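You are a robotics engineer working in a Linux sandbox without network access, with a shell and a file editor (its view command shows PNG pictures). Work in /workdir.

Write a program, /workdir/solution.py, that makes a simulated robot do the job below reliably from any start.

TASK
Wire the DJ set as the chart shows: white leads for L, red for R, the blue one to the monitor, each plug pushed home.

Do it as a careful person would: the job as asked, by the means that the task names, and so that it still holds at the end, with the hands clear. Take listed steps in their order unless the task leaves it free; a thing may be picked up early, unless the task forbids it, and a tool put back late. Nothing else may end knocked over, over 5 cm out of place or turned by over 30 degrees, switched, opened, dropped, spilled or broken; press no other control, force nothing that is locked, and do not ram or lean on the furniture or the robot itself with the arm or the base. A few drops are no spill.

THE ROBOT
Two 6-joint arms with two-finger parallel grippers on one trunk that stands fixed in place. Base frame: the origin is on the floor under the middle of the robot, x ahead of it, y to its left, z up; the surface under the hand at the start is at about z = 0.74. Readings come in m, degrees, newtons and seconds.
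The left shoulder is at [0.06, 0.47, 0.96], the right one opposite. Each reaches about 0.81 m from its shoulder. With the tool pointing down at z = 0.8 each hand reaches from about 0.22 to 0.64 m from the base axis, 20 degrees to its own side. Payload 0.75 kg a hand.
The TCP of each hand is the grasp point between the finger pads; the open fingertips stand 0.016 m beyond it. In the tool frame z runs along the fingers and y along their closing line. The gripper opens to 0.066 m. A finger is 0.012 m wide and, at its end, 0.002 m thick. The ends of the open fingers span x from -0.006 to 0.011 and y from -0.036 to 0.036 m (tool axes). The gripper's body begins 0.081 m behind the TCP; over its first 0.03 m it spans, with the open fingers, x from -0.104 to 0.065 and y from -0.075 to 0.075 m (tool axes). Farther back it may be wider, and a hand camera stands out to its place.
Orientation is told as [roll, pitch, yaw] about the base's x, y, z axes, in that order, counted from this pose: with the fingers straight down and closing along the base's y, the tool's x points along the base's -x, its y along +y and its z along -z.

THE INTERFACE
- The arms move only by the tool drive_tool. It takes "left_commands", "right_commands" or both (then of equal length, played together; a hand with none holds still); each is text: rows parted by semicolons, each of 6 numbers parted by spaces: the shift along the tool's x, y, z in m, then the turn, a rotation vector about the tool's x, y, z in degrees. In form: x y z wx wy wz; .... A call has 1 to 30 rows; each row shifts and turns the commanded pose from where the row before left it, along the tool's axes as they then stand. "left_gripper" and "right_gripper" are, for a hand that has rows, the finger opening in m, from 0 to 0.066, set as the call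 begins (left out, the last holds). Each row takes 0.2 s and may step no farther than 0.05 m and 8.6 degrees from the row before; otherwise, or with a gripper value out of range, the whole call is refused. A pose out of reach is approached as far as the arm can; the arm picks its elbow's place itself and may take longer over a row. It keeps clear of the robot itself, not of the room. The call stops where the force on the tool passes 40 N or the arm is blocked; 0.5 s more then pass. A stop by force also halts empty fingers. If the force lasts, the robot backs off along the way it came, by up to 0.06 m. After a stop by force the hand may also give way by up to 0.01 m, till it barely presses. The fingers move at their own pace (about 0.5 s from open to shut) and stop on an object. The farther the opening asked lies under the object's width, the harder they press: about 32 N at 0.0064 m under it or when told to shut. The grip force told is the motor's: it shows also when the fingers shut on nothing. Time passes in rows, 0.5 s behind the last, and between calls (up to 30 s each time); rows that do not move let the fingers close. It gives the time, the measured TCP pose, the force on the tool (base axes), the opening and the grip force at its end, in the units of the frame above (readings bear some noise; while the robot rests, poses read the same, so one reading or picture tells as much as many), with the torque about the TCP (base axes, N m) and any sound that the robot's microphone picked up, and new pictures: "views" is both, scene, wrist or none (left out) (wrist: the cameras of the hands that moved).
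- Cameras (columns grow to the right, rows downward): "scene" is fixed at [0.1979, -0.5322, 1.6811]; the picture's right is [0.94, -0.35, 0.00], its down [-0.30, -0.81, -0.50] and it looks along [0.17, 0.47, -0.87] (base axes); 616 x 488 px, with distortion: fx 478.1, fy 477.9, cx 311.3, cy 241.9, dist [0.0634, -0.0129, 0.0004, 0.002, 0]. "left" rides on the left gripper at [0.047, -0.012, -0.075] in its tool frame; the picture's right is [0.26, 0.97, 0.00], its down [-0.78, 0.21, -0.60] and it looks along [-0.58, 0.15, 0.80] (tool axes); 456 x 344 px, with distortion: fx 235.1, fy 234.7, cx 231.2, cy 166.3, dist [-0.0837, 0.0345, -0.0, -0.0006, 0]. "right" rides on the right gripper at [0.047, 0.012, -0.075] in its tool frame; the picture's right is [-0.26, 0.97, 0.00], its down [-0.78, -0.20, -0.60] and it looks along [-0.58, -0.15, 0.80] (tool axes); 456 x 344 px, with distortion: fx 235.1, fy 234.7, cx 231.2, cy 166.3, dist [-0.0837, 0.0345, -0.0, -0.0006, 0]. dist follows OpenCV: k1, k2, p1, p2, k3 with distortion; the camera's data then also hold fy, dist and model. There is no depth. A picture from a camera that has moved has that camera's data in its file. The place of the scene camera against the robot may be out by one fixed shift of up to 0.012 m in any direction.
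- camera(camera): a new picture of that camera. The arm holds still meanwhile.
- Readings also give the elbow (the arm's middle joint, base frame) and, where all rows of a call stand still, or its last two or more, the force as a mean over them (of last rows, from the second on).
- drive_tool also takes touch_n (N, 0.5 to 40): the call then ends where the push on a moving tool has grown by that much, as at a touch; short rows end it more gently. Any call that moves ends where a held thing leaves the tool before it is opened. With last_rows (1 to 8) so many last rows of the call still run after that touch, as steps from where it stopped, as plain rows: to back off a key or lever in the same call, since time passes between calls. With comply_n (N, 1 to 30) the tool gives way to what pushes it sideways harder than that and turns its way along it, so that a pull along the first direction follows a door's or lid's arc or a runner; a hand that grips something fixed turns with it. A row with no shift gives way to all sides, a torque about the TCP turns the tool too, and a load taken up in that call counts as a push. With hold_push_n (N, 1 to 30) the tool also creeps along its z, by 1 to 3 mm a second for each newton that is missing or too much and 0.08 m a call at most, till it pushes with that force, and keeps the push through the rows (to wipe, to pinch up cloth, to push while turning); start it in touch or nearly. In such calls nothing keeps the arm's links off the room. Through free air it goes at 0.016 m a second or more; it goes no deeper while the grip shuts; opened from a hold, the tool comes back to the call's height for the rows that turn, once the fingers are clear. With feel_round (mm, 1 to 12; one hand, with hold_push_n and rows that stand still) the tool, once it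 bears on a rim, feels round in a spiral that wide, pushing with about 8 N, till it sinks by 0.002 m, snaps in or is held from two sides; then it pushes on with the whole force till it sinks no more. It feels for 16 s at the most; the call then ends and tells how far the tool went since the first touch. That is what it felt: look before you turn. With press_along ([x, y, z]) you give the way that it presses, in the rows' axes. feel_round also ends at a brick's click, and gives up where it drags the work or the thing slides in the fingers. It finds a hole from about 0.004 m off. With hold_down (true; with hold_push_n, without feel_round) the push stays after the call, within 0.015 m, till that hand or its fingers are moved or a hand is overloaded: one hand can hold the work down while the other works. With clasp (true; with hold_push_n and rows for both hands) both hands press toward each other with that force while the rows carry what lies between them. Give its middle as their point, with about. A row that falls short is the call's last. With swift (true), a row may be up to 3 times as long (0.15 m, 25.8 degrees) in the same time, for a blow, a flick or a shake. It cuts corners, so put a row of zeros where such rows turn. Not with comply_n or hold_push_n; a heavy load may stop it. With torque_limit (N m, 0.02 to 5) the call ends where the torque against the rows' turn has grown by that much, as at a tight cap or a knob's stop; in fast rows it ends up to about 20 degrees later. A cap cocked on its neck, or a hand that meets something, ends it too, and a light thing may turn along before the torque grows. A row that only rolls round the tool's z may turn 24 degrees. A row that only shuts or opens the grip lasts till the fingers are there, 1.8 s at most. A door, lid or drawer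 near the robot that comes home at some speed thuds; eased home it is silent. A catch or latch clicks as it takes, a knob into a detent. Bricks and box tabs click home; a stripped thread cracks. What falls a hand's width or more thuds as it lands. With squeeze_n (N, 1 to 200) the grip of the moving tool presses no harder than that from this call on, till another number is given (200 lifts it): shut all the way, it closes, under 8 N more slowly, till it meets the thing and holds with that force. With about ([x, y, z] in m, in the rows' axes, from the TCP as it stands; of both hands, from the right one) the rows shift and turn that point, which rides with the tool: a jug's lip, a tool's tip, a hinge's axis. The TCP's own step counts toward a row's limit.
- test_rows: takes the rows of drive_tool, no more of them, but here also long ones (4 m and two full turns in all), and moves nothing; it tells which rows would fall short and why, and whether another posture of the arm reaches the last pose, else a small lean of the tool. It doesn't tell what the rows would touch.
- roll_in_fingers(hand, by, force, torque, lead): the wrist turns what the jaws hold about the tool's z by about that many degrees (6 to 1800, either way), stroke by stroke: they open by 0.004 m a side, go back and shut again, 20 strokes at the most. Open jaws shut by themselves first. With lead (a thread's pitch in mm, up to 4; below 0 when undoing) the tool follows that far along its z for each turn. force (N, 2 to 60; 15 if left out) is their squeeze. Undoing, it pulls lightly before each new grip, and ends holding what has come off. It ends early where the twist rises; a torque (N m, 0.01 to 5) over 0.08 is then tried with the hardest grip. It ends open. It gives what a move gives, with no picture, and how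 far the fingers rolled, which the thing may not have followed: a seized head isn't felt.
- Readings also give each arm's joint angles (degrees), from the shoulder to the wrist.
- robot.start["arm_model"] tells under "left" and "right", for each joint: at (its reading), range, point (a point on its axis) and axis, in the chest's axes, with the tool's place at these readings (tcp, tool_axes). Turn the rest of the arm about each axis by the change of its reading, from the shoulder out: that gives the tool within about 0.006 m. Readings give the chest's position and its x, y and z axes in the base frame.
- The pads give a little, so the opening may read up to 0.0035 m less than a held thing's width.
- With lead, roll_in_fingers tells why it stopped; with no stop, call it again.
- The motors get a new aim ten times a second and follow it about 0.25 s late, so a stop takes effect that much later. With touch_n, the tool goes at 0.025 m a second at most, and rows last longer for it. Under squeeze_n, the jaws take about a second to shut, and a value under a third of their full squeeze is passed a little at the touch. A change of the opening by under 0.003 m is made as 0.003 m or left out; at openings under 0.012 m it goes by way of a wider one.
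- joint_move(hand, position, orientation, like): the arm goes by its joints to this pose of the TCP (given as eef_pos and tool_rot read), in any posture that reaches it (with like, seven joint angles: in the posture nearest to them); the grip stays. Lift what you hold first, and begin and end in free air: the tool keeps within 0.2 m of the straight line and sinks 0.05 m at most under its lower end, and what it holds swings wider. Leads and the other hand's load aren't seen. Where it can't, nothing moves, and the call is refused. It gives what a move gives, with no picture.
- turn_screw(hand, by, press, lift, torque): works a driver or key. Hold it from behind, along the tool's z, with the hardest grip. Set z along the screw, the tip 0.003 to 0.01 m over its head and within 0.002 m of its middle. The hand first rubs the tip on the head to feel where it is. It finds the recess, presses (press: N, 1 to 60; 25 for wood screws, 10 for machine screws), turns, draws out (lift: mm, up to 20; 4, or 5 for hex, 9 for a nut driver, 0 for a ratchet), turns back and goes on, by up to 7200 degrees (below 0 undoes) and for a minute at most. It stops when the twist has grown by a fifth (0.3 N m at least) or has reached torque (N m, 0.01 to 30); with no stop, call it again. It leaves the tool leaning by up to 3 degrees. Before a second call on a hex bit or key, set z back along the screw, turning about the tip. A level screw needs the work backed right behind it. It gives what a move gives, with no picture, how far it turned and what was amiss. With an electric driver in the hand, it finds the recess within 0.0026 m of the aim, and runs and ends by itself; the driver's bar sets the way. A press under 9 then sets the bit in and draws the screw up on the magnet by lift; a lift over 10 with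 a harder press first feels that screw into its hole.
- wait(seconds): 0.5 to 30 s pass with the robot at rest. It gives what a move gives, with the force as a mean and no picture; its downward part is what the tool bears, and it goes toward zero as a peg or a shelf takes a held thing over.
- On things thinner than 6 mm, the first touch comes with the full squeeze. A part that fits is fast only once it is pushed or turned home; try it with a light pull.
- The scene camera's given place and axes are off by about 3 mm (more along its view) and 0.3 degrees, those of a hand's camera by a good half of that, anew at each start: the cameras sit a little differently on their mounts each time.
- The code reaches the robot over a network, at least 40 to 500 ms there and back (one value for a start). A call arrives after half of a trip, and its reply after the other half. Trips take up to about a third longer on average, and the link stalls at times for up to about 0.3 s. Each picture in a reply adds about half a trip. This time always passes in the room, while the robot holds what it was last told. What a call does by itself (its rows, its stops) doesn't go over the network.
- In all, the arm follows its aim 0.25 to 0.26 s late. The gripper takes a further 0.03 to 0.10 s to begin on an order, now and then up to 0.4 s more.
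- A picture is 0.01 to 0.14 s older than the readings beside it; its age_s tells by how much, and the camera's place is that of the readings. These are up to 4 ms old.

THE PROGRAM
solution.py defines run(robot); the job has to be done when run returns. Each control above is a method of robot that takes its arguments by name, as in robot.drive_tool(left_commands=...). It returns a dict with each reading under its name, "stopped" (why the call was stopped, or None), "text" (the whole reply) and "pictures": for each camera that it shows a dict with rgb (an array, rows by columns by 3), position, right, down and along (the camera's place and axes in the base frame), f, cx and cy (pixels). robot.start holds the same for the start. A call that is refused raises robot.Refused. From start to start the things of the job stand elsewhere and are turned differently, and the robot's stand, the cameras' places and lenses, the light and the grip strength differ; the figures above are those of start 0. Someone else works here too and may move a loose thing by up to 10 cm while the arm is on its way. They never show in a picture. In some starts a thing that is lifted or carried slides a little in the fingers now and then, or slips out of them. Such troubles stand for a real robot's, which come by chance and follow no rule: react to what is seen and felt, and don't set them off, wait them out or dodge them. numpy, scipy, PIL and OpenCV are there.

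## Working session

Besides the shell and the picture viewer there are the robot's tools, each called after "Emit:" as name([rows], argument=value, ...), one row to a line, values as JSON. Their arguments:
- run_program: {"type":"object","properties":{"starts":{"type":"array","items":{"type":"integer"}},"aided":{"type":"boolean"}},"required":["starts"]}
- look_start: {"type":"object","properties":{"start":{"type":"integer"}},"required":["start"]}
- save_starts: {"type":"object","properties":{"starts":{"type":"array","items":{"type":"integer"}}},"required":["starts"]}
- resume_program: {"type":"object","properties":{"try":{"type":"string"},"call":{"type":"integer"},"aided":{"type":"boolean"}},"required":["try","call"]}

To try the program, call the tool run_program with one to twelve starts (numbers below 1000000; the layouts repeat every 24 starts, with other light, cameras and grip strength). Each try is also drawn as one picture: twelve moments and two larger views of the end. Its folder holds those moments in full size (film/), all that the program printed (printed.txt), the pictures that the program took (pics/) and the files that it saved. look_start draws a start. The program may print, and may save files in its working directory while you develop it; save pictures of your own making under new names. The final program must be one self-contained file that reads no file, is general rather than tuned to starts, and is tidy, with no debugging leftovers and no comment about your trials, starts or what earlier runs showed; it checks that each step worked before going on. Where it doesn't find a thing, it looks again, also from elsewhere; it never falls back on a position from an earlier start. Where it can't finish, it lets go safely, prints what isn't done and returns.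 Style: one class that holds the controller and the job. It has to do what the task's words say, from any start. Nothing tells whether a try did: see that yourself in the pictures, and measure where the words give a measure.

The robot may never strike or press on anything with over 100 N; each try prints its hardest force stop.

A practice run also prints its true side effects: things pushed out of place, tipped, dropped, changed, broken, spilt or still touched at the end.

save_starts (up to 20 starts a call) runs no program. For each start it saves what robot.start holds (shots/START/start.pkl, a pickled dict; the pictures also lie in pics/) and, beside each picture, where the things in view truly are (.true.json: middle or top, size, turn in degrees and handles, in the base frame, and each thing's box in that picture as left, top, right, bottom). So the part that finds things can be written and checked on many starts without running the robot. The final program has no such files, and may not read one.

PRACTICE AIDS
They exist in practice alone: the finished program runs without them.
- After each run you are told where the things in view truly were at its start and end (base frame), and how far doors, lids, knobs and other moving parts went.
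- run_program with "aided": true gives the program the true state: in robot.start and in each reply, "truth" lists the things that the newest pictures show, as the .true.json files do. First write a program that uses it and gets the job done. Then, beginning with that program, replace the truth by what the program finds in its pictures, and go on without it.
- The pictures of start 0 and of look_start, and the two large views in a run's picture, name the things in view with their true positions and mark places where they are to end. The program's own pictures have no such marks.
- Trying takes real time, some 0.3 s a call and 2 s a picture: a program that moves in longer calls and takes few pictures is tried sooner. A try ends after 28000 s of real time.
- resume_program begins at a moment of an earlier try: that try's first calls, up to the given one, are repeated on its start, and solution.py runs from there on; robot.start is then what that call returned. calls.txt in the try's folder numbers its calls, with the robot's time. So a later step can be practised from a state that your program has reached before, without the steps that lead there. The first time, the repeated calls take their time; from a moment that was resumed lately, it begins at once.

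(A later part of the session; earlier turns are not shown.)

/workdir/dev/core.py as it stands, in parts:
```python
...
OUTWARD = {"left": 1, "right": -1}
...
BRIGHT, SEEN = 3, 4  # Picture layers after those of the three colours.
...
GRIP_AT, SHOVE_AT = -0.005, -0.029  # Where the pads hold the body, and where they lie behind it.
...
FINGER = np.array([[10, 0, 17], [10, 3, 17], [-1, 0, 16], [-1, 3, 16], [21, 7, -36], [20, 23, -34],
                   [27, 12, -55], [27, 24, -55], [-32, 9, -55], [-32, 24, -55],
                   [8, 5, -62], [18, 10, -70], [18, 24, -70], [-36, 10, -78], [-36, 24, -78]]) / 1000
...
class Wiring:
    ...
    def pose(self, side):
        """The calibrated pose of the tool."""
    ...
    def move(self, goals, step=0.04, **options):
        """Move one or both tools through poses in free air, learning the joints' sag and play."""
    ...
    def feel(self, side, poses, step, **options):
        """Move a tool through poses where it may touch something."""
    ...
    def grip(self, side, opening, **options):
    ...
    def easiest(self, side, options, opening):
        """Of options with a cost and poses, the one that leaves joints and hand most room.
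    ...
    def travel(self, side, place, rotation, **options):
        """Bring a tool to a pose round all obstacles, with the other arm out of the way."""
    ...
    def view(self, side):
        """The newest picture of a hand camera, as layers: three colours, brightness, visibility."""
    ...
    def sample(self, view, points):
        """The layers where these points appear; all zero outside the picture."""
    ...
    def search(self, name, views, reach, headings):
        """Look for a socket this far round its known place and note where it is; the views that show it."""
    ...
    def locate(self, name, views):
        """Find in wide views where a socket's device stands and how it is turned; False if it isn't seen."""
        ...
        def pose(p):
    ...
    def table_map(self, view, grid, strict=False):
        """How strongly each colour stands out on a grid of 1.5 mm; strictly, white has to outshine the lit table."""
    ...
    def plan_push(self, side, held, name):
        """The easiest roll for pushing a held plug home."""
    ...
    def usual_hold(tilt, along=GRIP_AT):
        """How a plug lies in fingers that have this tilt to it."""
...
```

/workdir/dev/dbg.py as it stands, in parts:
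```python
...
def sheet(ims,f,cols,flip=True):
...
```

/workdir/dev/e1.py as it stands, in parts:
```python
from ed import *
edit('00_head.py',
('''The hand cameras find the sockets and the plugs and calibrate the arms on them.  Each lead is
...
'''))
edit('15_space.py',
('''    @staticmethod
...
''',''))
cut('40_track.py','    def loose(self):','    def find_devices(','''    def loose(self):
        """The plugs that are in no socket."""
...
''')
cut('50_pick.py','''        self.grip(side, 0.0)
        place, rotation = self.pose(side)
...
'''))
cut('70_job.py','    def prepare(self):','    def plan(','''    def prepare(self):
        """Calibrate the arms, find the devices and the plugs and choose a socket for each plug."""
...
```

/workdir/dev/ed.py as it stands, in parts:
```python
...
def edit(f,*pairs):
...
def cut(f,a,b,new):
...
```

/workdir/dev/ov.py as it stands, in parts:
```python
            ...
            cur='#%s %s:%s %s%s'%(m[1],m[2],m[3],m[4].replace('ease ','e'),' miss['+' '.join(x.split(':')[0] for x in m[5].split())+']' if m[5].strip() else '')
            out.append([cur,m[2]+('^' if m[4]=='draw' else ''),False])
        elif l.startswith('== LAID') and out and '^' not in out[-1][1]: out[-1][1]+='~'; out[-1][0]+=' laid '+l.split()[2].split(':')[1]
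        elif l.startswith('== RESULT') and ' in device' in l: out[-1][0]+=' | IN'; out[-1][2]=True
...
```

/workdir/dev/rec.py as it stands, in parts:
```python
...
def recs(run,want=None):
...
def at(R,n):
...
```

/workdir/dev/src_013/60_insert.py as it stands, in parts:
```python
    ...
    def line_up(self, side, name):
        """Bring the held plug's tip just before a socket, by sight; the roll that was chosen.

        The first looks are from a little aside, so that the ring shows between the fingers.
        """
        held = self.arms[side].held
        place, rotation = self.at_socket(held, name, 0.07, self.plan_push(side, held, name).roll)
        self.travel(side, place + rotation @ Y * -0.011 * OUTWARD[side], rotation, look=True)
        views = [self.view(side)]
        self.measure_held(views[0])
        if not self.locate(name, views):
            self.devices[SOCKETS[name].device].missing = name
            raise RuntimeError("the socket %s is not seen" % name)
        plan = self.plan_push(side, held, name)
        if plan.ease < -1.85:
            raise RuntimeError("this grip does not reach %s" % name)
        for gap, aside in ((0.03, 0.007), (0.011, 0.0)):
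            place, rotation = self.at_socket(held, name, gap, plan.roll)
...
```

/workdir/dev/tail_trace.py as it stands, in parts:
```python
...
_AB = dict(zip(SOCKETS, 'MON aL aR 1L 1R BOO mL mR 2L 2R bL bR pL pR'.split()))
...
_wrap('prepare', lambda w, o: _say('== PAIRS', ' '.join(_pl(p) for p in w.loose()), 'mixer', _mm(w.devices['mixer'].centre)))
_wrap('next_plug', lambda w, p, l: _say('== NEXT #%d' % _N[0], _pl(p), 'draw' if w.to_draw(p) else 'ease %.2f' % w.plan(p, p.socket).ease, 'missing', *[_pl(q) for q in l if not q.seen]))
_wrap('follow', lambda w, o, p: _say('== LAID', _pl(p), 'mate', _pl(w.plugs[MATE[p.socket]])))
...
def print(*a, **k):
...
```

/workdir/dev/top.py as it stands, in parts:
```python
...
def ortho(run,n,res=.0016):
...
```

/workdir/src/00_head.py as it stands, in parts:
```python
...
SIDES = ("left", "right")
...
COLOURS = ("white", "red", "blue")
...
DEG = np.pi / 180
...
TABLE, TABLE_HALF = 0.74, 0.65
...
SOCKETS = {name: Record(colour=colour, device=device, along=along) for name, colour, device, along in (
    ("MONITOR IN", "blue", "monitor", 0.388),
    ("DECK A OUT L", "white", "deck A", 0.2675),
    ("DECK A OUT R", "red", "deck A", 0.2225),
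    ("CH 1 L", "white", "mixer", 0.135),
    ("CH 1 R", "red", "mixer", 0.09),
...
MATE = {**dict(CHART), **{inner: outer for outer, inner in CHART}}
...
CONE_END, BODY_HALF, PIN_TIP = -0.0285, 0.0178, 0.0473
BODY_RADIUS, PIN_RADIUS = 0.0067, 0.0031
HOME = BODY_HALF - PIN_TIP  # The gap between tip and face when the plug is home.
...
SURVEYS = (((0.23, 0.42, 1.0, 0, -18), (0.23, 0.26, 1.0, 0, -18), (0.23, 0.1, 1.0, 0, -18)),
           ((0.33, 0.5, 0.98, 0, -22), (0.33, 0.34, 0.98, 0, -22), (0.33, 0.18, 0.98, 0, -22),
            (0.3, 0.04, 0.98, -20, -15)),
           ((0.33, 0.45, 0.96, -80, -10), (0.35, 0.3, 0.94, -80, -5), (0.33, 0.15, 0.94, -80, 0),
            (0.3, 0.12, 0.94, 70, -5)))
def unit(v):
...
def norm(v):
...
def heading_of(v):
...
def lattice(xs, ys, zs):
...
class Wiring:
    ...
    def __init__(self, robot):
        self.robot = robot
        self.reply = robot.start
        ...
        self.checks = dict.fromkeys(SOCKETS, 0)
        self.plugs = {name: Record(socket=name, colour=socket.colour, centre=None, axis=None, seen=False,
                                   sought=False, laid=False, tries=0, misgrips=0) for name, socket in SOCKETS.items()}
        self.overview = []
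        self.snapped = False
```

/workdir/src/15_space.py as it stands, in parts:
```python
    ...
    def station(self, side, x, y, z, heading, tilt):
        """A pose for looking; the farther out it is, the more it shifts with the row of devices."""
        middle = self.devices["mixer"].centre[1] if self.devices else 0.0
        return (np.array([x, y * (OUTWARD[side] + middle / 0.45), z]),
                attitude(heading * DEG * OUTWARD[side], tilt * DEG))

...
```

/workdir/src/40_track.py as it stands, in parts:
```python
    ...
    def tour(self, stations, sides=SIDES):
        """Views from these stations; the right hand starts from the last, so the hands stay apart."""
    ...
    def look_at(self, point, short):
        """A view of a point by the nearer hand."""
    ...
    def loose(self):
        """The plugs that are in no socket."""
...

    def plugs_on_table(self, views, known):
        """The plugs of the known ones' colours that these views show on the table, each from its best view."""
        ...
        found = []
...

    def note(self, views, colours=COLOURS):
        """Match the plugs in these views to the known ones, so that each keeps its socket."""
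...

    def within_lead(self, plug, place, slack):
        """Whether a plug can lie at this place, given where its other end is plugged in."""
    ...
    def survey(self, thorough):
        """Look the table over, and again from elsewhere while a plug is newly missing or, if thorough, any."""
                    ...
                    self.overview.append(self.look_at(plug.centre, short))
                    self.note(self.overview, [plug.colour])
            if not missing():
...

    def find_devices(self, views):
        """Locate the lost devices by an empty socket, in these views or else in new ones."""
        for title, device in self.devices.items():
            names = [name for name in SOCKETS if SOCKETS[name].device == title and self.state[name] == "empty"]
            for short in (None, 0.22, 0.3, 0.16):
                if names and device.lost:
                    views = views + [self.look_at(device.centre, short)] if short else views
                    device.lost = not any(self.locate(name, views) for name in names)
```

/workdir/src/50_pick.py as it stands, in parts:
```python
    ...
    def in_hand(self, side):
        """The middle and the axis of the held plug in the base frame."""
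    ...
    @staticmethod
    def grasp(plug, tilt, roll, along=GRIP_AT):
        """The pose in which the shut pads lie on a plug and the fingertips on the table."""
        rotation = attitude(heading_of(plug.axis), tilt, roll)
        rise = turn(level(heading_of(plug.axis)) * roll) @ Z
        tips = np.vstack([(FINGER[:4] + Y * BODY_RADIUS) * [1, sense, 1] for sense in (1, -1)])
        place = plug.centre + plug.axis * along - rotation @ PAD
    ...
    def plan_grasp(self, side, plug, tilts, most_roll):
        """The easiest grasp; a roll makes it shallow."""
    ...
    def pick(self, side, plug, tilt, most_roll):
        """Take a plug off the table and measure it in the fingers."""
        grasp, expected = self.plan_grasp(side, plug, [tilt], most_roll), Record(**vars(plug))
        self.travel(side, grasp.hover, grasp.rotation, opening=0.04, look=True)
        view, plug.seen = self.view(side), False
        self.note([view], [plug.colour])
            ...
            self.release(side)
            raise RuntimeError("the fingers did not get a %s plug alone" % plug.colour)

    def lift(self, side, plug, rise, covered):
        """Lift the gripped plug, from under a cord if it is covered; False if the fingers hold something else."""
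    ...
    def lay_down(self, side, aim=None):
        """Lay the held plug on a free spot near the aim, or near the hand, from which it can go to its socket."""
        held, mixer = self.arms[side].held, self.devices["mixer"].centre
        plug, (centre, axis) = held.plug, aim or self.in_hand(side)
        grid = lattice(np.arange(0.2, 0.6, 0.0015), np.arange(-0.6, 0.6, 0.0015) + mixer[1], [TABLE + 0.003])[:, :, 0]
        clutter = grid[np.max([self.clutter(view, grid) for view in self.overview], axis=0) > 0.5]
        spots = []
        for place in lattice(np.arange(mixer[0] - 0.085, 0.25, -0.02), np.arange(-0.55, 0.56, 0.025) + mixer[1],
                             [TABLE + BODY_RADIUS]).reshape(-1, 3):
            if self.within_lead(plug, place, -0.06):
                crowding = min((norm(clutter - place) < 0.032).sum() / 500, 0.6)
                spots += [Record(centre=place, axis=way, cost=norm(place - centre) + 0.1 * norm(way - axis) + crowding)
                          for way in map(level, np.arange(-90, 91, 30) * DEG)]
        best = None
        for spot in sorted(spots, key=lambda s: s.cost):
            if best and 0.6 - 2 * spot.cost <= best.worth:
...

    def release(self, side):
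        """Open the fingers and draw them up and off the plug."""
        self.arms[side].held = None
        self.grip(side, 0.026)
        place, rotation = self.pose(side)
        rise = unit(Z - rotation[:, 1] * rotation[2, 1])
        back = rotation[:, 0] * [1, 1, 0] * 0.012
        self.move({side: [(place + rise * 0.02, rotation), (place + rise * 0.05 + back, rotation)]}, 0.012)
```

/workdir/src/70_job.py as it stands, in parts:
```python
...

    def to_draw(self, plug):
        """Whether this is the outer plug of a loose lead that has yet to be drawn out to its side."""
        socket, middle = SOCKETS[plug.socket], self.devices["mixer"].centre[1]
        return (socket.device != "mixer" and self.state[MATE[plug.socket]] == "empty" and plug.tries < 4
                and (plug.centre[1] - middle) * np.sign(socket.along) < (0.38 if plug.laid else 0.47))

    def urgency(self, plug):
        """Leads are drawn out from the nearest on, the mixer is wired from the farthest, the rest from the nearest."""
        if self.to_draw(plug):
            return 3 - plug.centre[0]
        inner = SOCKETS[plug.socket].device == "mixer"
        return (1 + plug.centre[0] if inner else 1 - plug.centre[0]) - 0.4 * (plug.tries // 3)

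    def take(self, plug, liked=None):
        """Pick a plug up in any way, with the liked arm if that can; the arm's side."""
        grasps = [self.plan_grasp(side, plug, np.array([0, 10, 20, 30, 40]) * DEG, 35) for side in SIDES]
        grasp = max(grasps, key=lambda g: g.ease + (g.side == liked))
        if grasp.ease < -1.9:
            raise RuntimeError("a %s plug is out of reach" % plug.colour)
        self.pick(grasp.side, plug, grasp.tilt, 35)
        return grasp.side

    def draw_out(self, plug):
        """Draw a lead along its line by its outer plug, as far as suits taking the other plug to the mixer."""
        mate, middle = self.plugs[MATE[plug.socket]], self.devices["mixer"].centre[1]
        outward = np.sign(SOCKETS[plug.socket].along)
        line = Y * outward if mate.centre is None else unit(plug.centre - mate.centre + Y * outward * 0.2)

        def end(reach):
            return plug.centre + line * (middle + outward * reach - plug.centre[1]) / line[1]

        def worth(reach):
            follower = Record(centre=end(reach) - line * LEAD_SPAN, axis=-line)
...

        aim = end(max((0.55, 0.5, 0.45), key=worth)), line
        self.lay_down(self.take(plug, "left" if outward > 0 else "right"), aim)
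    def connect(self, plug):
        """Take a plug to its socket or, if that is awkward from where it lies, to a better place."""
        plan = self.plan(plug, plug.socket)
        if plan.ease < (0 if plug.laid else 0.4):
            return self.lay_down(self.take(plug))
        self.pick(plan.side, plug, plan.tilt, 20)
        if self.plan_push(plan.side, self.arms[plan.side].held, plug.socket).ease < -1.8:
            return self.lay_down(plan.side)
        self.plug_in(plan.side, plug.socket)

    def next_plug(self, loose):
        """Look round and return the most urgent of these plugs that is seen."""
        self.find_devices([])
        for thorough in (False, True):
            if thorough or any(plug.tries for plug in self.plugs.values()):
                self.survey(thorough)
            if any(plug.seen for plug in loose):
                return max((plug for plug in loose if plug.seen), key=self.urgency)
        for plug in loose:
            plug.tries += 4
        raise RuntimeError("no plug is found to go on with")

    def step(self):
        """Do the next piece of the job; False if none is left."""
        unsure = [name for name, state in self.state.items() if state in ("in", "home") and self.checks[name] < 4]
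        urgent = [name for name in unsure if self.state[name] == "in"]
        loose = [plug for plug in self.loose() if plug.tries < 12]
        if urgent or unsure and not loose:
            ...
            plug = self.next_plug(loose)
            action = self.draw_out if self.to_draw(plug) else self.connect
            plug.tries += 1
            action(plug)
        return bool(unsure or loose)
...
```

```bash
cd /workdir/dev; cp -r ../src src_016; cat > x.py <<'E'
from ed import *
edit('00_head.py',
('''        self.plugs = {name: Record(socket=name, colour=socket.colour, centre=None, axis=None, seen=False,
                                   sought=False, laid=False, tries=0, misgrips=0) for name, socket in SOCKETS.items()}''',
'''        self.plugs = {name: Record(socket=name, colour=socket.colour, centre=None, axis=None, seen=False, sought=False,
                                   laid=False, tries=0, balks=0, misgrips=0, tugs=0, shifts=0)
                      for name, socket in SOCKETS.items()}'''))
cut('40_track.py','    def note(','    def within_lead','''    def note(self, views, colours=COLOURS, were=None):
        """Match the plugs in these views to the known ones, so that each keeps its socket.

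        Plugs that are dragged along keep their heading.  were holds the known plugs as they lay before.
        """
        known = [plug for plug in self.loose() if plug.colour in colours]
        found = self.plugs_on_table(views, known)
        cost = np.full((len(known), len(found) + len(known)), 9.0)
        for row, plug in enumerate(known):
            if were:
                vars(plug).update(were[plug.socket])
            in_view = any(self.in_view(view, plug) for view in views)
            cost[row, len(found) + row] = 0.1 if in_view or plug.centre is None else 0.02
            plug.seen &= not in_view
            for column, other in enumerate(found):
                if other.colour == plug.colour and self.within_lead(plug, other.centre, 0.04):
                    change, sure = 0.055, np.clip((other.worth - 1.4) / 0.25, 0, 1)
                    if plug.centre is not None:
                        gap = norm(plug.centre - other.centre)
                        change = min(gap, 0.03 + 0.25 * gap) + 0.06 * (1 - plug.axis @ other.axis)
                    cost[row, column] = change * (4 - 3 * sure) - 0.2 * sure
        for row, column in zip(*linear_sum_assignment(cost)):
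            if column < len(found):
                known[row].centre, known[row].axis, known[row].seen = found[column].centre, found[column].axis, True

''')
edit('40_track.py',
('''        self.overview = []
        for stations, short in zip(SURVEYS, (0.12, 0.03, 0.22)):
            self.overview += self.tour(stations)
            self.note(self.overview)
''','''        self.overview, were = [], {plug.socket: dict(vars(plug), seen=False) for plug in self.loose()}
        for stations, short in zip(SURVEYS, (0.12, 0.03, 0.22)):
            self.overview += self.tour(stations)
            self.note(self.overview, COLOURS, were)
'''),
("self.note(self.overview, [plug.colour])","self.note(self.overview, [plug.colour], were)"))
E
python3 x.py; cat ed.py; cat t14.py | head -40
```

```text
import os
os.chdir('/workdir/src')
def edit(f,*pairs):
    s=open(f).read()
    for a,b in pairs:
        if s.count(a)!=1: print('FAILED',f,s.count(a),repr(a[:90])); continue
        s=s.replace(a,b)
    open(f,'w').write(s)
def cut(f,a,b,new):
    s=open(f).read()
    try: i=s.index(a); j=s.index(b,i) if b else len(s)
    except ValueError: print('FAILED cut',f,a,b); open('/tmp/failed_cut.txt','a').write(new); return
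    open(f,'w').write(s[:i]+new+s[j:])
from rec import *
import sys,os
AB = dict(zip(SOCKETS, 'MON aL aR 1L 1R BOO mL mR 2L 2R bL bR pL pR'.split()))
def pl(p): return AB[p.socket] + (f":{p.centre[0]*1000:.0f},{p.centre[1]*1000:.0f},{heading_of(p.axis)/DEG:.0f}" if p.centre is not None else '') + '?' * (not p.seen)
def load(run):
    R=recs(run,lambda n,st,r: n<14 and r.get('pictures'))
    w=Wiring(Record(start=unpack(R[0].r))); views=[]
    for n in sorted(R)[1:]:
        if len(views)>=18: break
        w.reply=unpack(R[n].r); views+=[w.view(h) for h in w.reply['pictures'] if h in SIDES]
    w.overview=views[-6:]
    ok=w.calibrate(views); w.note(views)
    w.look_at=lambda *a: views[0]
    w.find_devices(views)
    for c in COLOURS: w.pair_up(c)
    return w,views
if __name__=='__main__':
  for run in sys.argv[1:]:
    t=time.time(); w,views=load(run)
    print(run,'m',w.devices['mixer'].centre*1000,'%.0fs'%(time.time()-t))
    print('  ',' | '.join(pl(w.plugs[a])+' '+pl(w.plugs[b])+(' %.0f'%(1000*norm(w.plugs[a].centre-w.plugs[b].centre)) if w.plugs[a].seen and w.plugs[b].seen else '') for a,b in CHART))
    def pick(side,plug,tilt,roll):
        h=w.usual_hold(tilt); h.plug=plug; w.arms[side].held=h; w._p=plug; print('     ',side[0],'%.0f'%(tilt/DEG),pl(plug),end=' -> ')
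    def release(side): w.arms[side].held=None
    w.pick=pick; w.release=release; w.travel=w.feel=lambda *a,**k:None; w.in_hand=lambda s:(w._p.centre,w._p.axis)
    for k in range(9):
        p=max([p for p in w.loose() if p.centre is not None],key=w.urgency)
        if not w.to_draw(p): break
        t=time.time(); p.tries+=1
        try: w.draw_out(p)
        except RuntimeError as e: print(e); continue
        m=w.plugs[MATE[p.socket]]; a=w.plan(p,p.socket); b=w.plan(m,m.socket)
        print(pl(p),a.side[0],'%.2f'%a.ease,'mate',pl(m),b.side[0],'%.2f'%b.ease,'%.0fs'%(time.time()-t))
```

```bash
cd /workdir/dev; cat > x.py <<'E'
from ed import *
edit('40_track.py',("dict(vars(plug), seen=False)","dict(vars(plug))"))
cut('40_track.py','    def find_devices(',None,'''    def find_devices(self, views):
        """Locate by an empty socket the devices that are lost or that these views don't show in their places."""
        for title, device in self.devices.items():
            names = [name for name in SOCKETS if SOCKETS[name].device == title and self.state[name] == "empty"]
            device.lost = device.lost or title != "mixer" and not any(
                self.search(name, views, 0.012, [device.heading]) for name in names)
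            for short in (None, 0.22, 0.3, 0.16):
                if names and device.lost:
                    views = views + [self.look_at(device.centre, short)] if short else views
                    device.lost = not any(self.locate(name, views) for name in names)

    def table_grid(self):
        """Places on the table before the row, 1.5 mm apart, at the height of a cord."""
        return lattice(np.arange(0.16, 0.62, 0.0015), np.arange(-0.64, 0.64, 0.0015) + self.devices["mixer"].centre[1],
                       [TABLE + CORD_RADIUS])[:, :, 0]

    def free_places(self, plug):
        """Places where a plug may lie, each with a cost for the cords and plugs that are there already."""
        grid, mixer = self.table_grid(), self.devices["mixer"].centre
        clutter = grid[np.max([self.clutter(view, grid) for view in self.overview], axis=0) > 0.5]
        places = lattice(np.arange(mixer[0] - 0.085, 0.25, -0.02), np.arange(-0.55, 0.56, 0.025) + mixer[1],
                         [TABLE + BODY_RADIUS]).reshape(-1, 3)
        return [(place, min((norm(clutter - place) < 0.032).sum() / 500, 0.6))
                for place in places if self.within_lead(plug, place, -0.06)]

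    def trace(self, plug, count):
        """Points 0.01 m apart along the cord behind a plug, and how surely each of them shows the cord."""
        grid = self.table_grid()
        tint = np.max([self.table_map(view, grid, True)[..., COLOURS.index(plug.colour)] for view in self.overview], 0)
        tint = np.pad(np.clip(cv2.GaussianBlur(tint, (0, 0), 0.7) / 0.2, 0, 1), 1)

        def shows(points):
            cells = np.clip(np.round((points - grid[0, 0])[..., :2] / 0.0015) + 1, 0, np.array(tint.shape) - 1)
            return tint[cells[..., 0].astype(int), cells[..., 1].astype(int)]

        start = np.r_[(plug.centre + plug.axis * CONE_END)[:2], TABLE + CORD_RADIUS]
        paths, headings, scores = start[None, None], np.array([heading_of(-plug.axis)]), np.zeros(1)
        bends = np.arange(-4, 5) * 7 * DEG
        for _ in range(count):
            headings, paths = (headings[:, None] + bends).ravel(), np.repeat(paths, len(bends), axis=0)
            steps = np.column_stack([np.cos(headings), np.sin(headings), 0 * headings]) * 0.01
            scores = (scores[:, None] - 2 * bends**2).ravel() + sum(
                shows(paths[:, -1] + steps * share) for share in (1 / 3, 2 / 3, 1)) / 3
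            best = np.argsort(-scores)[:400]
            paths = np.concatenate([paths, (paths[:, -1] + steps)[:, None]], axis=1)[best]
            headings, scores = headings[best], scores[best]
        return paths[0], shows(paths[0])
''')
edit('00_head.py',("BODY_RADIUS, PIN_RADIUS = 0.0067, 0.0031","BODY_RADIUS, PIN_RADIUS, CORD_RADIUS = 0.0067, 0.0031, 0.0025"))
edit('50_pick.py',
('''        grasp, expected = self.plan_grasp(side, plug, [tilt], most_roll), Record(**vars(plug))
''','''        grasp, expected = self.plan_grasp(side, plug, [tilt], most_roll), Record(**vars(plug))
        plug.balks += 1
'''),
('''            raise RuntimeError("the fingers did not get a %s plug alone" % plug.colour)
''','''            raise RuntimeError("the fingers did not get a %s plug alone" % plug.colour)
        plug.balks = 0
'''),
('''        held, mixer = self.arms[side].held, self.devices["mixer"].centre
        plug, (centre, axis) = held.plug, aim or self.in_hand(side)
        grid = lattice(np.arange(0.2, 0.6, 0.0015), np.arange(-0.6, 0.6, 0.0015) + mixer[1], [TABLE + 0.003])[:, :, 0]
        clutter = grid[np.max([self.clutter(view, grid) for view in self.overview], axis=0) > 0.5]
        spots = []
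        for place in lattice(np.arange(mixer[0] - 0.085, 0.25, -0.02), np.arange(-0.55, 0.56, 0.025) + mixer[1],
                             [TABLE + BODY_RADIUS]).reshape(-1, 3):
            if self.within_lead(plug, place, -0.06):
                crowding = min((norm(clutter - place) < 0.032).sum() / 500, 0.6)
                spots += [Record(centre=place, axis=way, cost=norm(place - centre) + 0.1 * norm(way - axis) + crowding)
                          for way in map(level, np.arange(-90, 91, 30) * DEG)]
        best = None
''','''        held = self.arms[side].held
        plug, (centre, axis), best = held.plug, aim or self.in_hand(side), None
        spots = [Record(centre=place, axis=way, cost=norm(place - centre) + 0.1 * norm(way - axis) + crowding)
                 for place, crowding in self.free_places(plug) for way in map(level, np.arange(-90, 91, 30) * DEG)]
'''))
cut('50_pick.py','    def release(',None,'''    def release(self, side):
        """Open the fingers and draw them up, off the plug and clear of the cords."""
        self.arms[side].held = None
        self.grip(side, 0.026)
        place, rotation = self.pose(side)
        rise, back = unit(Z - rotation[:, 1] * rotation[2, 1]), rotation[:, 0] * [1, 1, 0]
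        self.move({side: [(place + rise * up + back * aft, rotation)
                          for up, aft in ((0.02, 0.0), (0.05, 0.012), (0.1, 0.025))]}, 0.015)

    def tug(self, plug):
        """Drag a plug that can't be taken to a free place by its cord."""
        plug.tugs, plug.balks = plug.tugs + 1, 1
        points, shown = self.trace(plug, 20)
        options, liked = [], (0.05, 0.1, 0.15)[(plug.tugs - 1) % 3]
        for k in range(2, len(points) - 1):
            axis = unit(points[k - 1] - points[k + 1])
            if shown[:k + 2].mean() > 0.6 and shown[k - 1:k + 2].min() > 0.5:
                patch = points[k] + lattice(np.arange(-24, 25), np.arange(-24, 25), [0])[:, :, 0] * 0.0015
                along, aside = np.abs((patch - points[k]) @ axis), norm(np.cross(patch - points[k], axis))
                clutter = np.max([self.clutter(view, patch) for view in self.overview], axis=0)
                crowding = clutter[(along < 0.012) & (aside > 0.006) & (aside < 0.02)].mean()
                for sense, tilt in itertools.product((1, -1), (0, 20)):
                    option = self.grasp(Record(centre=points[k], axis=axis * sense), tilt * DEG, 0.0, 0.0)
                    option.point, option.span = points[k], norm(points[k] - plug.centre)
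                    option.cost = 1.5 * crowding + 2 * abs(k * 0.01 - CONE_END - liked)
                    option.poses = [(option.place + Z * up, option.rotation) for up in (0, 0.03, 0.07)]
                    options.append(option)
        if not options:
            plug.tries += 4
            raise RuntimeError("neither a %s plug nor its cord is seen" % plug.colour)
        grasp = max((self.easiest(side, [Record(**vars(o)) for o in options], 0.022) for side in SIDES),
                    key=lambda option: option.ease)
        side, drags = grasp.side, []
        for place, crowding in self.free_places(plug):
            shift = place + unit(place - plug.centre) * grasp.span - grasp.point
            if 0.05 < norm(place - plug.centre) < 0.2 and self.within_lead(plug, grasp.point + shift, -0.06 - grasp.span):
                drags.append(Record(centre=place, cost=crowding + 2 * norm(shift),
                                    poses=[(grasp.place + shift * [1, 1, 0] + Z * 0.01, grasp.rotation)]))
        drag = self.easiest(side, drags, 0.022)
        if grasp.ease < -1.9 or not drag or drag.ease < -1.9:
            raise RuntimeError("the cord of a %s plug is out of reach" % plug.colour)
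        self.travel(side, *grasp.poses[2], opening=0.022)
        self.feel(side, [grasp.poses[1], (grasp.place - Z * 0.002, grasp.rotation)], 0.006)
        self.grip(side, 0.0)
        self.move({side: [(grasp.place + Z * 0.02, grasp.rotation), drag.poses[0]]}, 0.015)
        plug.centre, plug.axis, plug.seen, plug.sought = drag.centre, unit(plug.centre - drag.centre), False, False
        self.release(side)
''')
cut('70_job.py','    def to_draw(','    def take(','''    def to_draw(self, plug):
        """Whether this is the outer plug of a loose lead that has yet to be drawn out to its side."""
        socket, middle = SOCKETS[plug.socket], self.devices["mixer"].centre[1]
        return (socket.device != "mixer" and self.state[MATE[plug.socket]] == "empty" and plug.tries < 6
                and (plug.centre[1] - middle) * np.sign(socket.along) < (0.38 if plug.laid else 0.47))

    def blocking(self, plug):
        """The loose plug that would lie worst under or beyond this one's cord once that is in.

        Gives it with the harm, from 0 to 1, and the place where it would be out of the way.
        """
        socket, mouth = SOCKETS[plug.socket], self.socket(plug.socket)[0]
        worst = Record(plug=None, harm=0.0)
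        for other in self.loose():
            if other is not plug and other.centre is not None:
                sense, (out, aside, _) = np.sign(SOCKETS[other.socket].along - socket.along), mouth - other.centre
                shortfall = (0.07 if out < 0.08 else 0.045) + aside * sense
                harm = np.clip(shortfall / 0.045, 0, 1)
                harm *= np.clip((0.2 - out) / 0.04, 0, 1) if socket.device == "mixer" else 1
                if harm > worst.harm:
                    worst = Record(plug=other, harm=harm, place=other.centre + Y * sense * (shortfall + 0.04))
        return worst

    def urgency(self, plug):
        """Leads are drawn out from the nearest on; then the mixer is wired from the farthest on, and the rest."""
        if self.to_draw(plug):
            rank = 8 - plug.centre[0] - (not plug.seen)
        else:
            rank = (SOCKETS[plug.socket].device == "mixer") * (3 + plug.centre[0]) - self.blocking(plug).harm
        return rank - 2 * (plug.tries // 6)

''')
edit('70_job.py',
('''        if grasp.ease < -1.9:
            raise''','''        if grasp.ease < -1.9:
            plug.balks = 2
            raise'''),
("max((0.55, 0.5, 0.45), key=worth)","max((0.55, 0.51), key=worth)"),
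('''        plan = self.plan(plug, plug.socket)
        if plan.ease < (0 if plug.laid else 0.4):
            return self.lay_down(self.take(plug))
        self.pick(plan.side, plug, plan.tilt, 20)
        if self.plan_push(plan.side, self.arms[plan.side].held, plug.socket).ease < -1.8:
            return self.lay_down(plan.side)
''','''        blocked = self.blocking(plug)
        if blocked.harm > 0.6 and blocked.plug.seen and blocked.plug.shifts < 1:
            blocked.plug.shifts += 1
            return self.lay_down(self.take(blocked.plug), (blocked.place, blocked.plug.axis))
        plan = self.plan(plug, plug.socket)
        if plan.ease < (0 if plug.laid else 0.4):
            return self.lay_down(self.take(plug))
        self.pick(plan.side, plug, plan.tilt, 20)
        held = self.arms[plan.side].held
        if held.axis @ self.usual_hold(plan.tilt).axis < np.cos(14 * DEG) or (
                self.plan_push(plan.side, held, plug.socket).ease < -1.8):
            return self.lay_down(plan.side)
'''),
('''            action = self.draw_out if self.to_draw(plug) else self.connect
            plug.tries += 1
''','''            hard = plug.balks > 1 or not plug.seen
            action = self.tug if hard else self.draw_out if self.to_draw(plug) else self.connect
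            plug.tries += 1
'''),
("if plug.tries < 12]","if plug.tries < 15]"))
cut('70_job.py','    def next_plug(','    def step(','''    def next_plug(self, loose):
        """Look round and return the most urgent of these plugs; if that isn't seen, look again thoroughly."""
        for thorough in (False, True):
            if thorough or any(plug.tries for plug in self.plugs.values()):
                self.survey(thorough)
                self.find_devices(self.overview)
            plug = max((plug for plug in loose if plug.centre is not None), key=self.urgency, default=None)
            if plug and (plug.seen or thorough):
                return plug
        for plug in loose:
            plug.tries += 5
        raise RuntimeError("no plug is found to go on with")

''')
E
python3 x.py; python3 build.py; cat > t21.py <<'E'
# offline: device check, trace and tug plan on a recorded survey: t21.py RUN:n:socket ...
from rec import *
import sys
AB = dict(zip('MON aL aR 1L 1R BOO mL mR 2L 2R bL bR pL pR'.split(),SOCKETS))
def load(run,n):
    R=recs(run,lambda k,st,r: r.get('pictures') and n-25<k<=n+1 or k==n+1)
    ns=[k for k in sorted(R) if 'tour' in R[k].st and k<=n][-3:]; views=[]
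    for k in ns:
        w=at(R,k); views+=[w.view(h) for h in w.reply['pictures']]
    w=at(R,max(R)); w.overview=views
    for p in w.plugs.values():
        for f in ('balks','tugs','shifts'): vars(p).setdefault(f,0)
    return w
if __name__=='__main__':
  from top import ortho
  ims=[]
  for a in sys.argv[1:]:
    run,n,ss=a.split(':'); n=int(n); w=load(run,n); im=ortho(run,n); m=w.devices['mixer'].centre
    px=lambda p:(int((m[1]+.66-p[1])/.0016),int((m[0]+.05-p[0])/.0016))
    print(a,{n[:10]:len(w.search(n,w.overview,.012,[w.devices[s.device].heading])) for n,s in SOCKETS.items() if s.device!='mixer' and w.state[n]=='empty'})
    for s in ss.split(','):
        p=w.plugs[AB[s]]; t=time.time(); pts,sh=w.trace(p,20)
        for q,v in zip(pts,sh): cv2.circle(im,px(q),1,(0,255,0) if v>.5 else (255,0,255),-1)
        w.grip=w.release=w.feel=lambda *a,**k:None
        def tr(side,pl,R,**k): cv2.circle(im,px(pl),6,(0,255,255),1); w._a=pl; print('  ',s,side,'grip',(pl*1000).round(),end=' ')
        def mv(g,*a): e=list(g.values())[0][-1][0]; cv2.arrowedLine(im,px(w._a),px(e),(0,255,255),1)
        w.travel=tr; w.move=mv
        try: w.tug(p); cv2.circle(im,px(p.centre),5,(255,255,0),1); print('%.1fs'%(time.time()-t))
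        except RuntimeError as e: print('  ',s,e)
    ims.append(im)
  s=ims[0].shape[1::-1]; sheet([cv2.resize(i,s) for i in ims],'a.png',2 if len(ims)>1 else 1,False)
E
OMP_NUM_THREADS=1 python3 t21.py 015_start5:615:pL 015_start18:171:1L,mR 015_start12:42:bR,2L 015_start12:233:mR,pL 015_start12:651:pL 015_start23:693:bL,pL
```

```text
015_start5:615:pL {'AMP IN L': 1}
   pL right grip [ 437. -325.  827.] 1.3s
015_start18:171:1L,mR {'MONITOR IN': 0, 'DECK A OUT': 0, 'DECK B OUT': 0, 'AMP IN L': 0, 'AMP IN R': 0}
   1L left grip [420. 177. 827.] 1.1s
   mR right grip [453. -29. 829.] 1.4s
015_start12:42:bR,2L {'MONITOR IN': 2, 'DECK A OUT': 1, 'DECK B OUT': 0, 'AMP IN L': 1, 'AMP IN R': 0}
   bR the cord of a red plug is out of reach
   2L the cord of a white plug is out of reach
015_start12:233:mR,pL {'MONITOR IN': 0, 'DECK A OUT': 1, 'DECK B OUT': 2, 'AMP IN L': 1, 'AMP IN R': 1}
   mR right grip [382. -14. 829.] 1.3s
   pL left grip [326. 323. 827.] 1.2s
015_start12:651:pL {'DECK B OUT': 0, 'AMP IN L': 1}
   pL left grip [381. 320. 827.] 1.1s
015_start23:693:bL,pL {'DECK A OUT': 0, 'DECK B OUT': 0, 'AMP IN L': 0}
   bL left grip [293.   9. 827.] 1.2s
   pL right grip [ 332. -213.  827.] 1.3s
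```

View /workdir/v/a.png

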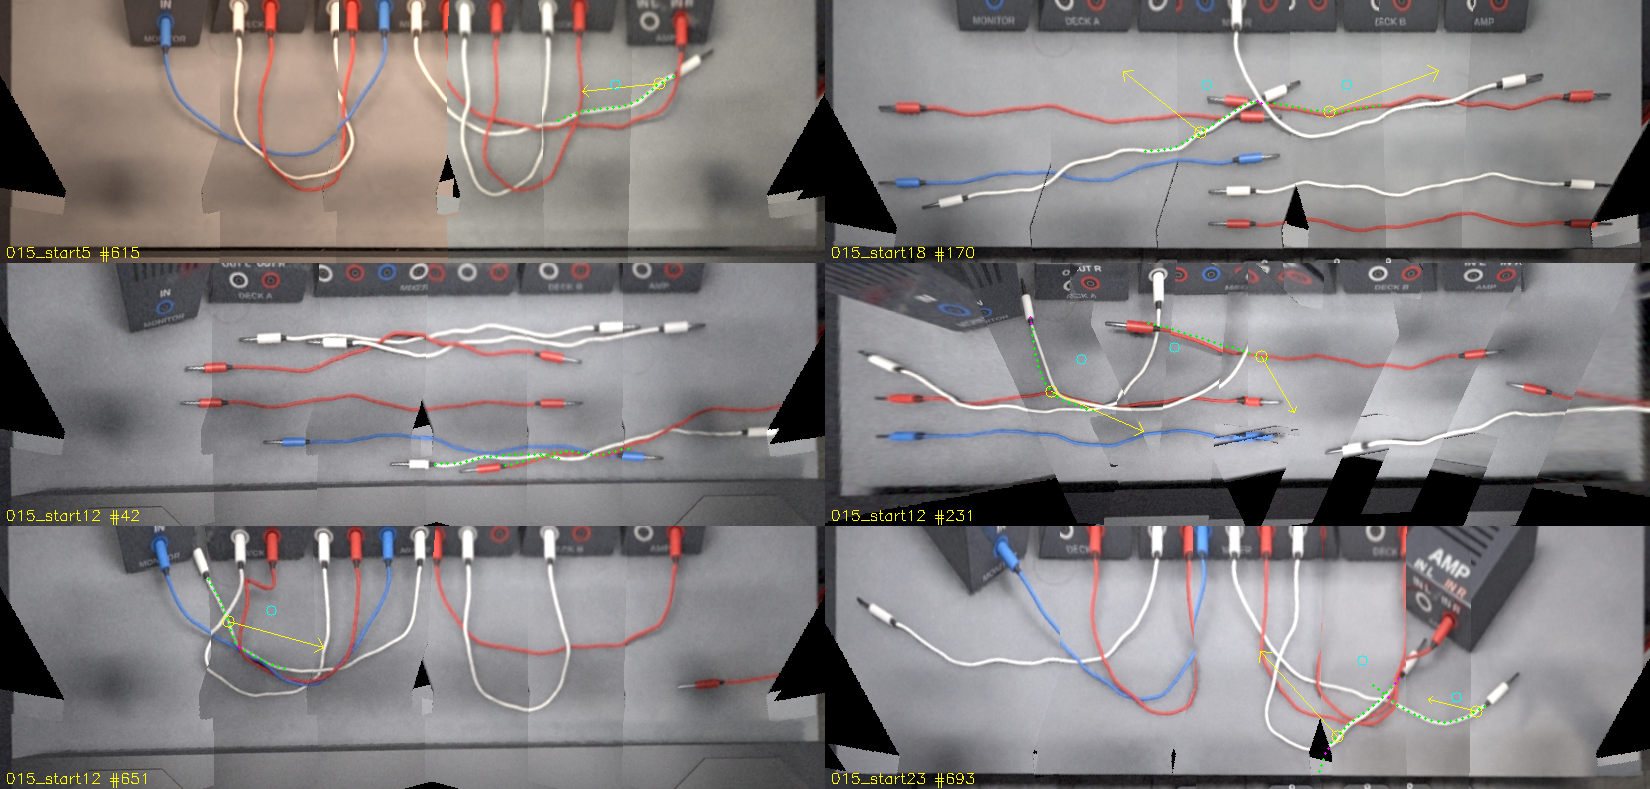

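```bash
cd /workdir/dev; cat > x.py <<'E'
from ed import *
edit('40_track.py',
('''            device.lost = device.lost or title != "mixer" and not any(
                self.search(name, views, 0.012, [device.heading]) for name in names)
''','''            due = [(name, view) for name in names for view in views if self.faces(view, self.socket(name)[0])]
            if due and title != "mixer" and not device.lost:
                device.lost = not any(self.search(name, [view], 0.012, [device.heading]) for name, view in due)
'''),
('''    def plugs_on_table(''','''    def faces(self, view, mouth):
        """Whether a view shows the whole of a socket's place from in front."""
        return norm(mouth - view.place) < 0.4 and unit(mouth - view.place)[0] > 0.55 and (
            self.sample(view, mouth + np.array([Y, -Y, Z, -Z]) * 0.02)[:, SEEN].min() > 0.99)

    def plugs_on_table('''))
edit('15_space.py',
('''        """A pose for looking; the farther out it is, the more it shifts with the row of devices."""
        middle = self.devices["mixer"].centre[1] if self.devices else 0.0
        return (np.array([x, y * (OUTWARD[side] + middle / 0.45), z]),''',
'''        """A pose for looking; it shifts with the row of devices, the more the farther out it is."""
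        face, middle, _ = self.devices["mixer"].centre if self.devices else np.zeros(3)
        return (np.array([x + 0.7 * max(face - 0.51, 0), y * (OUTWARD[side] + middle / 0.45), z]),'''))
edit('50_pick.py',
('''    def grasp(plug, tilt, roll, along=GRIP_AT):
        """The pose in which the shut pads lie on a plug and the fingertips on the table."""''',
'''    def grasp(plug, tilt, roll, along=GRIP_AT, radius=BODY_RADIUS):
        """The pose in which the shut pads lie on a plug or a piece of cord and the fingertips on the table."""'''),
("(FINGER[:4] + Y * BODY_RADIUS)","(FINGER[:4] + Y * radius)"))
cut('50_pick.py','    def tug(',None,'''    def plan_cord_grasp(self, plug):
        """The easiest grasp of a free piece of the cord behind a plug, or None if no cord is seen there."""
        (points, shown), options = self.trace(plug, 20), []
        liked = (0.05, 0.1, 0.15)[plug.tugs % 3]
        for k in range(2, len(points) - 1):
            if shown[:k + 2].mean() > 0.6 and shown[k - 1:k + 2].min() > 0.5:
                axis, patch = unit(points[k - 1] - points[k + 1]), lattice(*[np.arange(-24, 25)] * 2, [0]) * 0.0015
                along, aside = np.abs(patch[:, :, 0] @ axis), norm(np.cross(patch[:, :, 0], axis))
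                clutter = np.max([self.clutter(view, points[k] + patch[:, :, 0]) for view in self.overview], axis=0)
                crowding = clutter[(along < 0.012) & (aside > 0.006) & (aside < 0.02)].mean()
                for sense, tilt, roll in itertools.product((1, -1), (0, 20), (0, -15, 15)):
                    piece = Record(centre=points[k], axis=axis * sense)
                    option = self.grasp(piece, tilt * DEG, roll * DEG, 0.0, CORD_RADIUS)
                    option.point = points[k]
                    option.cost = 1.5 * crowding + 2 * abs(k * 0.01 - CONE_END - liked) + abs(roll) / 70
                    option.poses = [(option.place + option.rise * up, option.rotation) for up in (0, 0.03, 0.07)]
                    options.append(option)
        return options and max((self.easiest(side, [Record(**vars(option)) for option in options], 0.022)
                                for side in SIDES), key=lambda option: option.ease)

    def tug(self, plug):
        """Drag a plug that can't be taken to a free place by its cord."""
        grasp, drags, face = self.plan_cord_grasp(plug), [], self.devices["mixer"].centre[0]
        plug.tugs, plug.balks = plug.tugs + 1, 1
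        if not grasp:
            plug.tries += 4
            raise RuntimeError("neither a %s plug nor its cord is seen" % plug.colour)
        side, span = grasp.side, norm(grasp.point - plug.centre)
        for place, crowding in self.free_places(plug):
            end = place + unit(place - plug.centre) * span
            if 0.05 < norm(place - plug.centre) < 0.2 and self.within_lead(plug, end, -0.06 - span):
                shift = (end - grasp.point) * [1, 1, 0]
                drags.append(Record(centre=place, cost=crowding + 2 * norm(shift) + 4 * max(end[0] + 0.19 - face, 0),
                                    poses=[(grasp.place + shift + Z * 0.01, grasp.rotation)]))
        drag = self.easiest(side, drags, 0.022)
        if not drag or min(grasp.ease, drag.ease) < -1.9:
            raise RuntimeError("the cord of a %s plug is out of reach" % plug.colour)
        self.travel(side, *grasp.poses[2], opening=0.022)
        self.feel(side, [grasp.poses[1], (grasp.place - Z * 0.003, grasp.rotation)], 0.006)
        self.grip(side, 0.0)
        if self.reply[side + "_opening"] > 0.0006:
            self.move({side: [(grasp.place + grasp.rise * 0.02, grasp.rotation), drag.poses[0]]}, 0.015)
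            plug.centre, plug.axis = drag.centre, unit(plug.centre - drag.centre)
        plug.seen = plug.sought = False
        self.release(side)
''')
E
python3 x.py; python3 - <<'E'
import re
s=open('/workdir/dev/t21.py').read()
s=s.replace("{n[:10]:len(w.search(n,w.overview,.012,[w.devices[s.device].heading])) for n,s in SOCKETS.items() if s.device!='mixer' and w.state[n]=='empty'}","{k:[len(w.search(n,[v],.012,[w.devices[SOCKETS[n].device].heading])) for v in w.overview if w.faces(v,w.socket(n)[0])] for k,n in AB.items() if SOCKETS[n].device!='mixer' and w.state[n]=='empty'}").replace("w.grip=w.release","w.reply['left_opening']=w.reply['right_opening']=.003; w.grip=w.release")
open('/workdir/dev/t21.py','w').write(s)
s=open('/workdir/dev/tail_trace.py').read()
s=s.replace("'draw' if w.to_draw(p) else 'ease %.2f' % w.plan(p, p.socket).ease,","'tug' if p.balks > 1 or not p.seen else 'draw' if w.to_draw(p) else 'ease %.2f' % w.plan(p, p.socket).ease + (',%s:%.1f' % (_AB[w.blocking(p).plug.socket], w.blocking(p).harm) if w.blocking(p).harm > .25 else ''),")
open('/workdir/dev/tail_trace.py','w').write(s)
s=open('/workdir/dev/ov.py').read()
s=s.replace("(draw|ease \\S+)","(tug|draw|ease \\S+)").replace("m[2]+('^' if m[4]=='draw' else ''),False]","m[2]+{'draw':'^','tug':'*'}.get(m[4],''),m[4]=='tug']").replace("out[-1][1]+='~';","out[-1][1]+='~'+(l.split()[2].split(':')[0] if not l.split()[2].startswith(out[-1][1]) else '');")
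open('/workdir/dev/ov.py','w').write(s)
E
python3 build.py; OMP_NUM_THREADS=1 python3 t21.py 015_start5:615:pL 015_start18:171:1L,mR 015_start12:42:bR,2L 015_start12:233:mR,pL 015_start12:651:pL 015_start23:693:bL,pL 015_start0:54:pL 015_start11:260:pL; python3 build.py tail_trace.py
```

```text
015_start5:615:pL {'pL': []}
   pL right grip [ 437. -325.  827.] 1.4s
015_start18:171:1L,mR {'MON': [], 'aL': [], 'aR': [], 'bL': [], 'bR': [], 'pL': [], 'pR': []}
   1L left grip [420. 177. 827.] 1.2s
   mR right grip [453. -29. 829.] 1.2s
015_start12:42:bR,2L {'MON': [1], 'aL': [1], 'aR': [1], 'bL': [], 'bR': [], 'pL': [], 'pR': []}
   bR right grip [ 250. -259.  825.] 1.2s
   2L left grip [235. -36. 825.] 1.3s
015_start12:233:mR,pL {'MON': [], 'aL': [], 'aR': [1], 'bL': [1], 'bR': [], 'pL': [], 'pR': []}
   mR right grip [382. -14. 829.] 1.5s
   pL left grip [419. 330. 828.] 1.2s
015_start12:651:pL {'bR': [], 'pL': []}
   pL left grip [381. 320. 827.] 1.2s
015_start23:693:bL,pL {'aL': [], 'bL': [], 'pL': []}
   bL left grip [293.   9. 827.] 1.3s
   pL right grip [ 332. -213.  827.] 1.3s
015_start0:54:pL {'MON': [], 'aL': [], 'aR': [], 'bL': [], 'bR': [], 'pL': [], 'pR': []}
   pL right grip [ 471. -269.  828.] 1.3s
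015_start11:260:pL {'MON': [], 'aL': [], 'aR': [], 'bL': [], 'bR': [], 'pL': [], 'pR': []}
   pL right grip [ 400. -438.  827.] 1.3s
```

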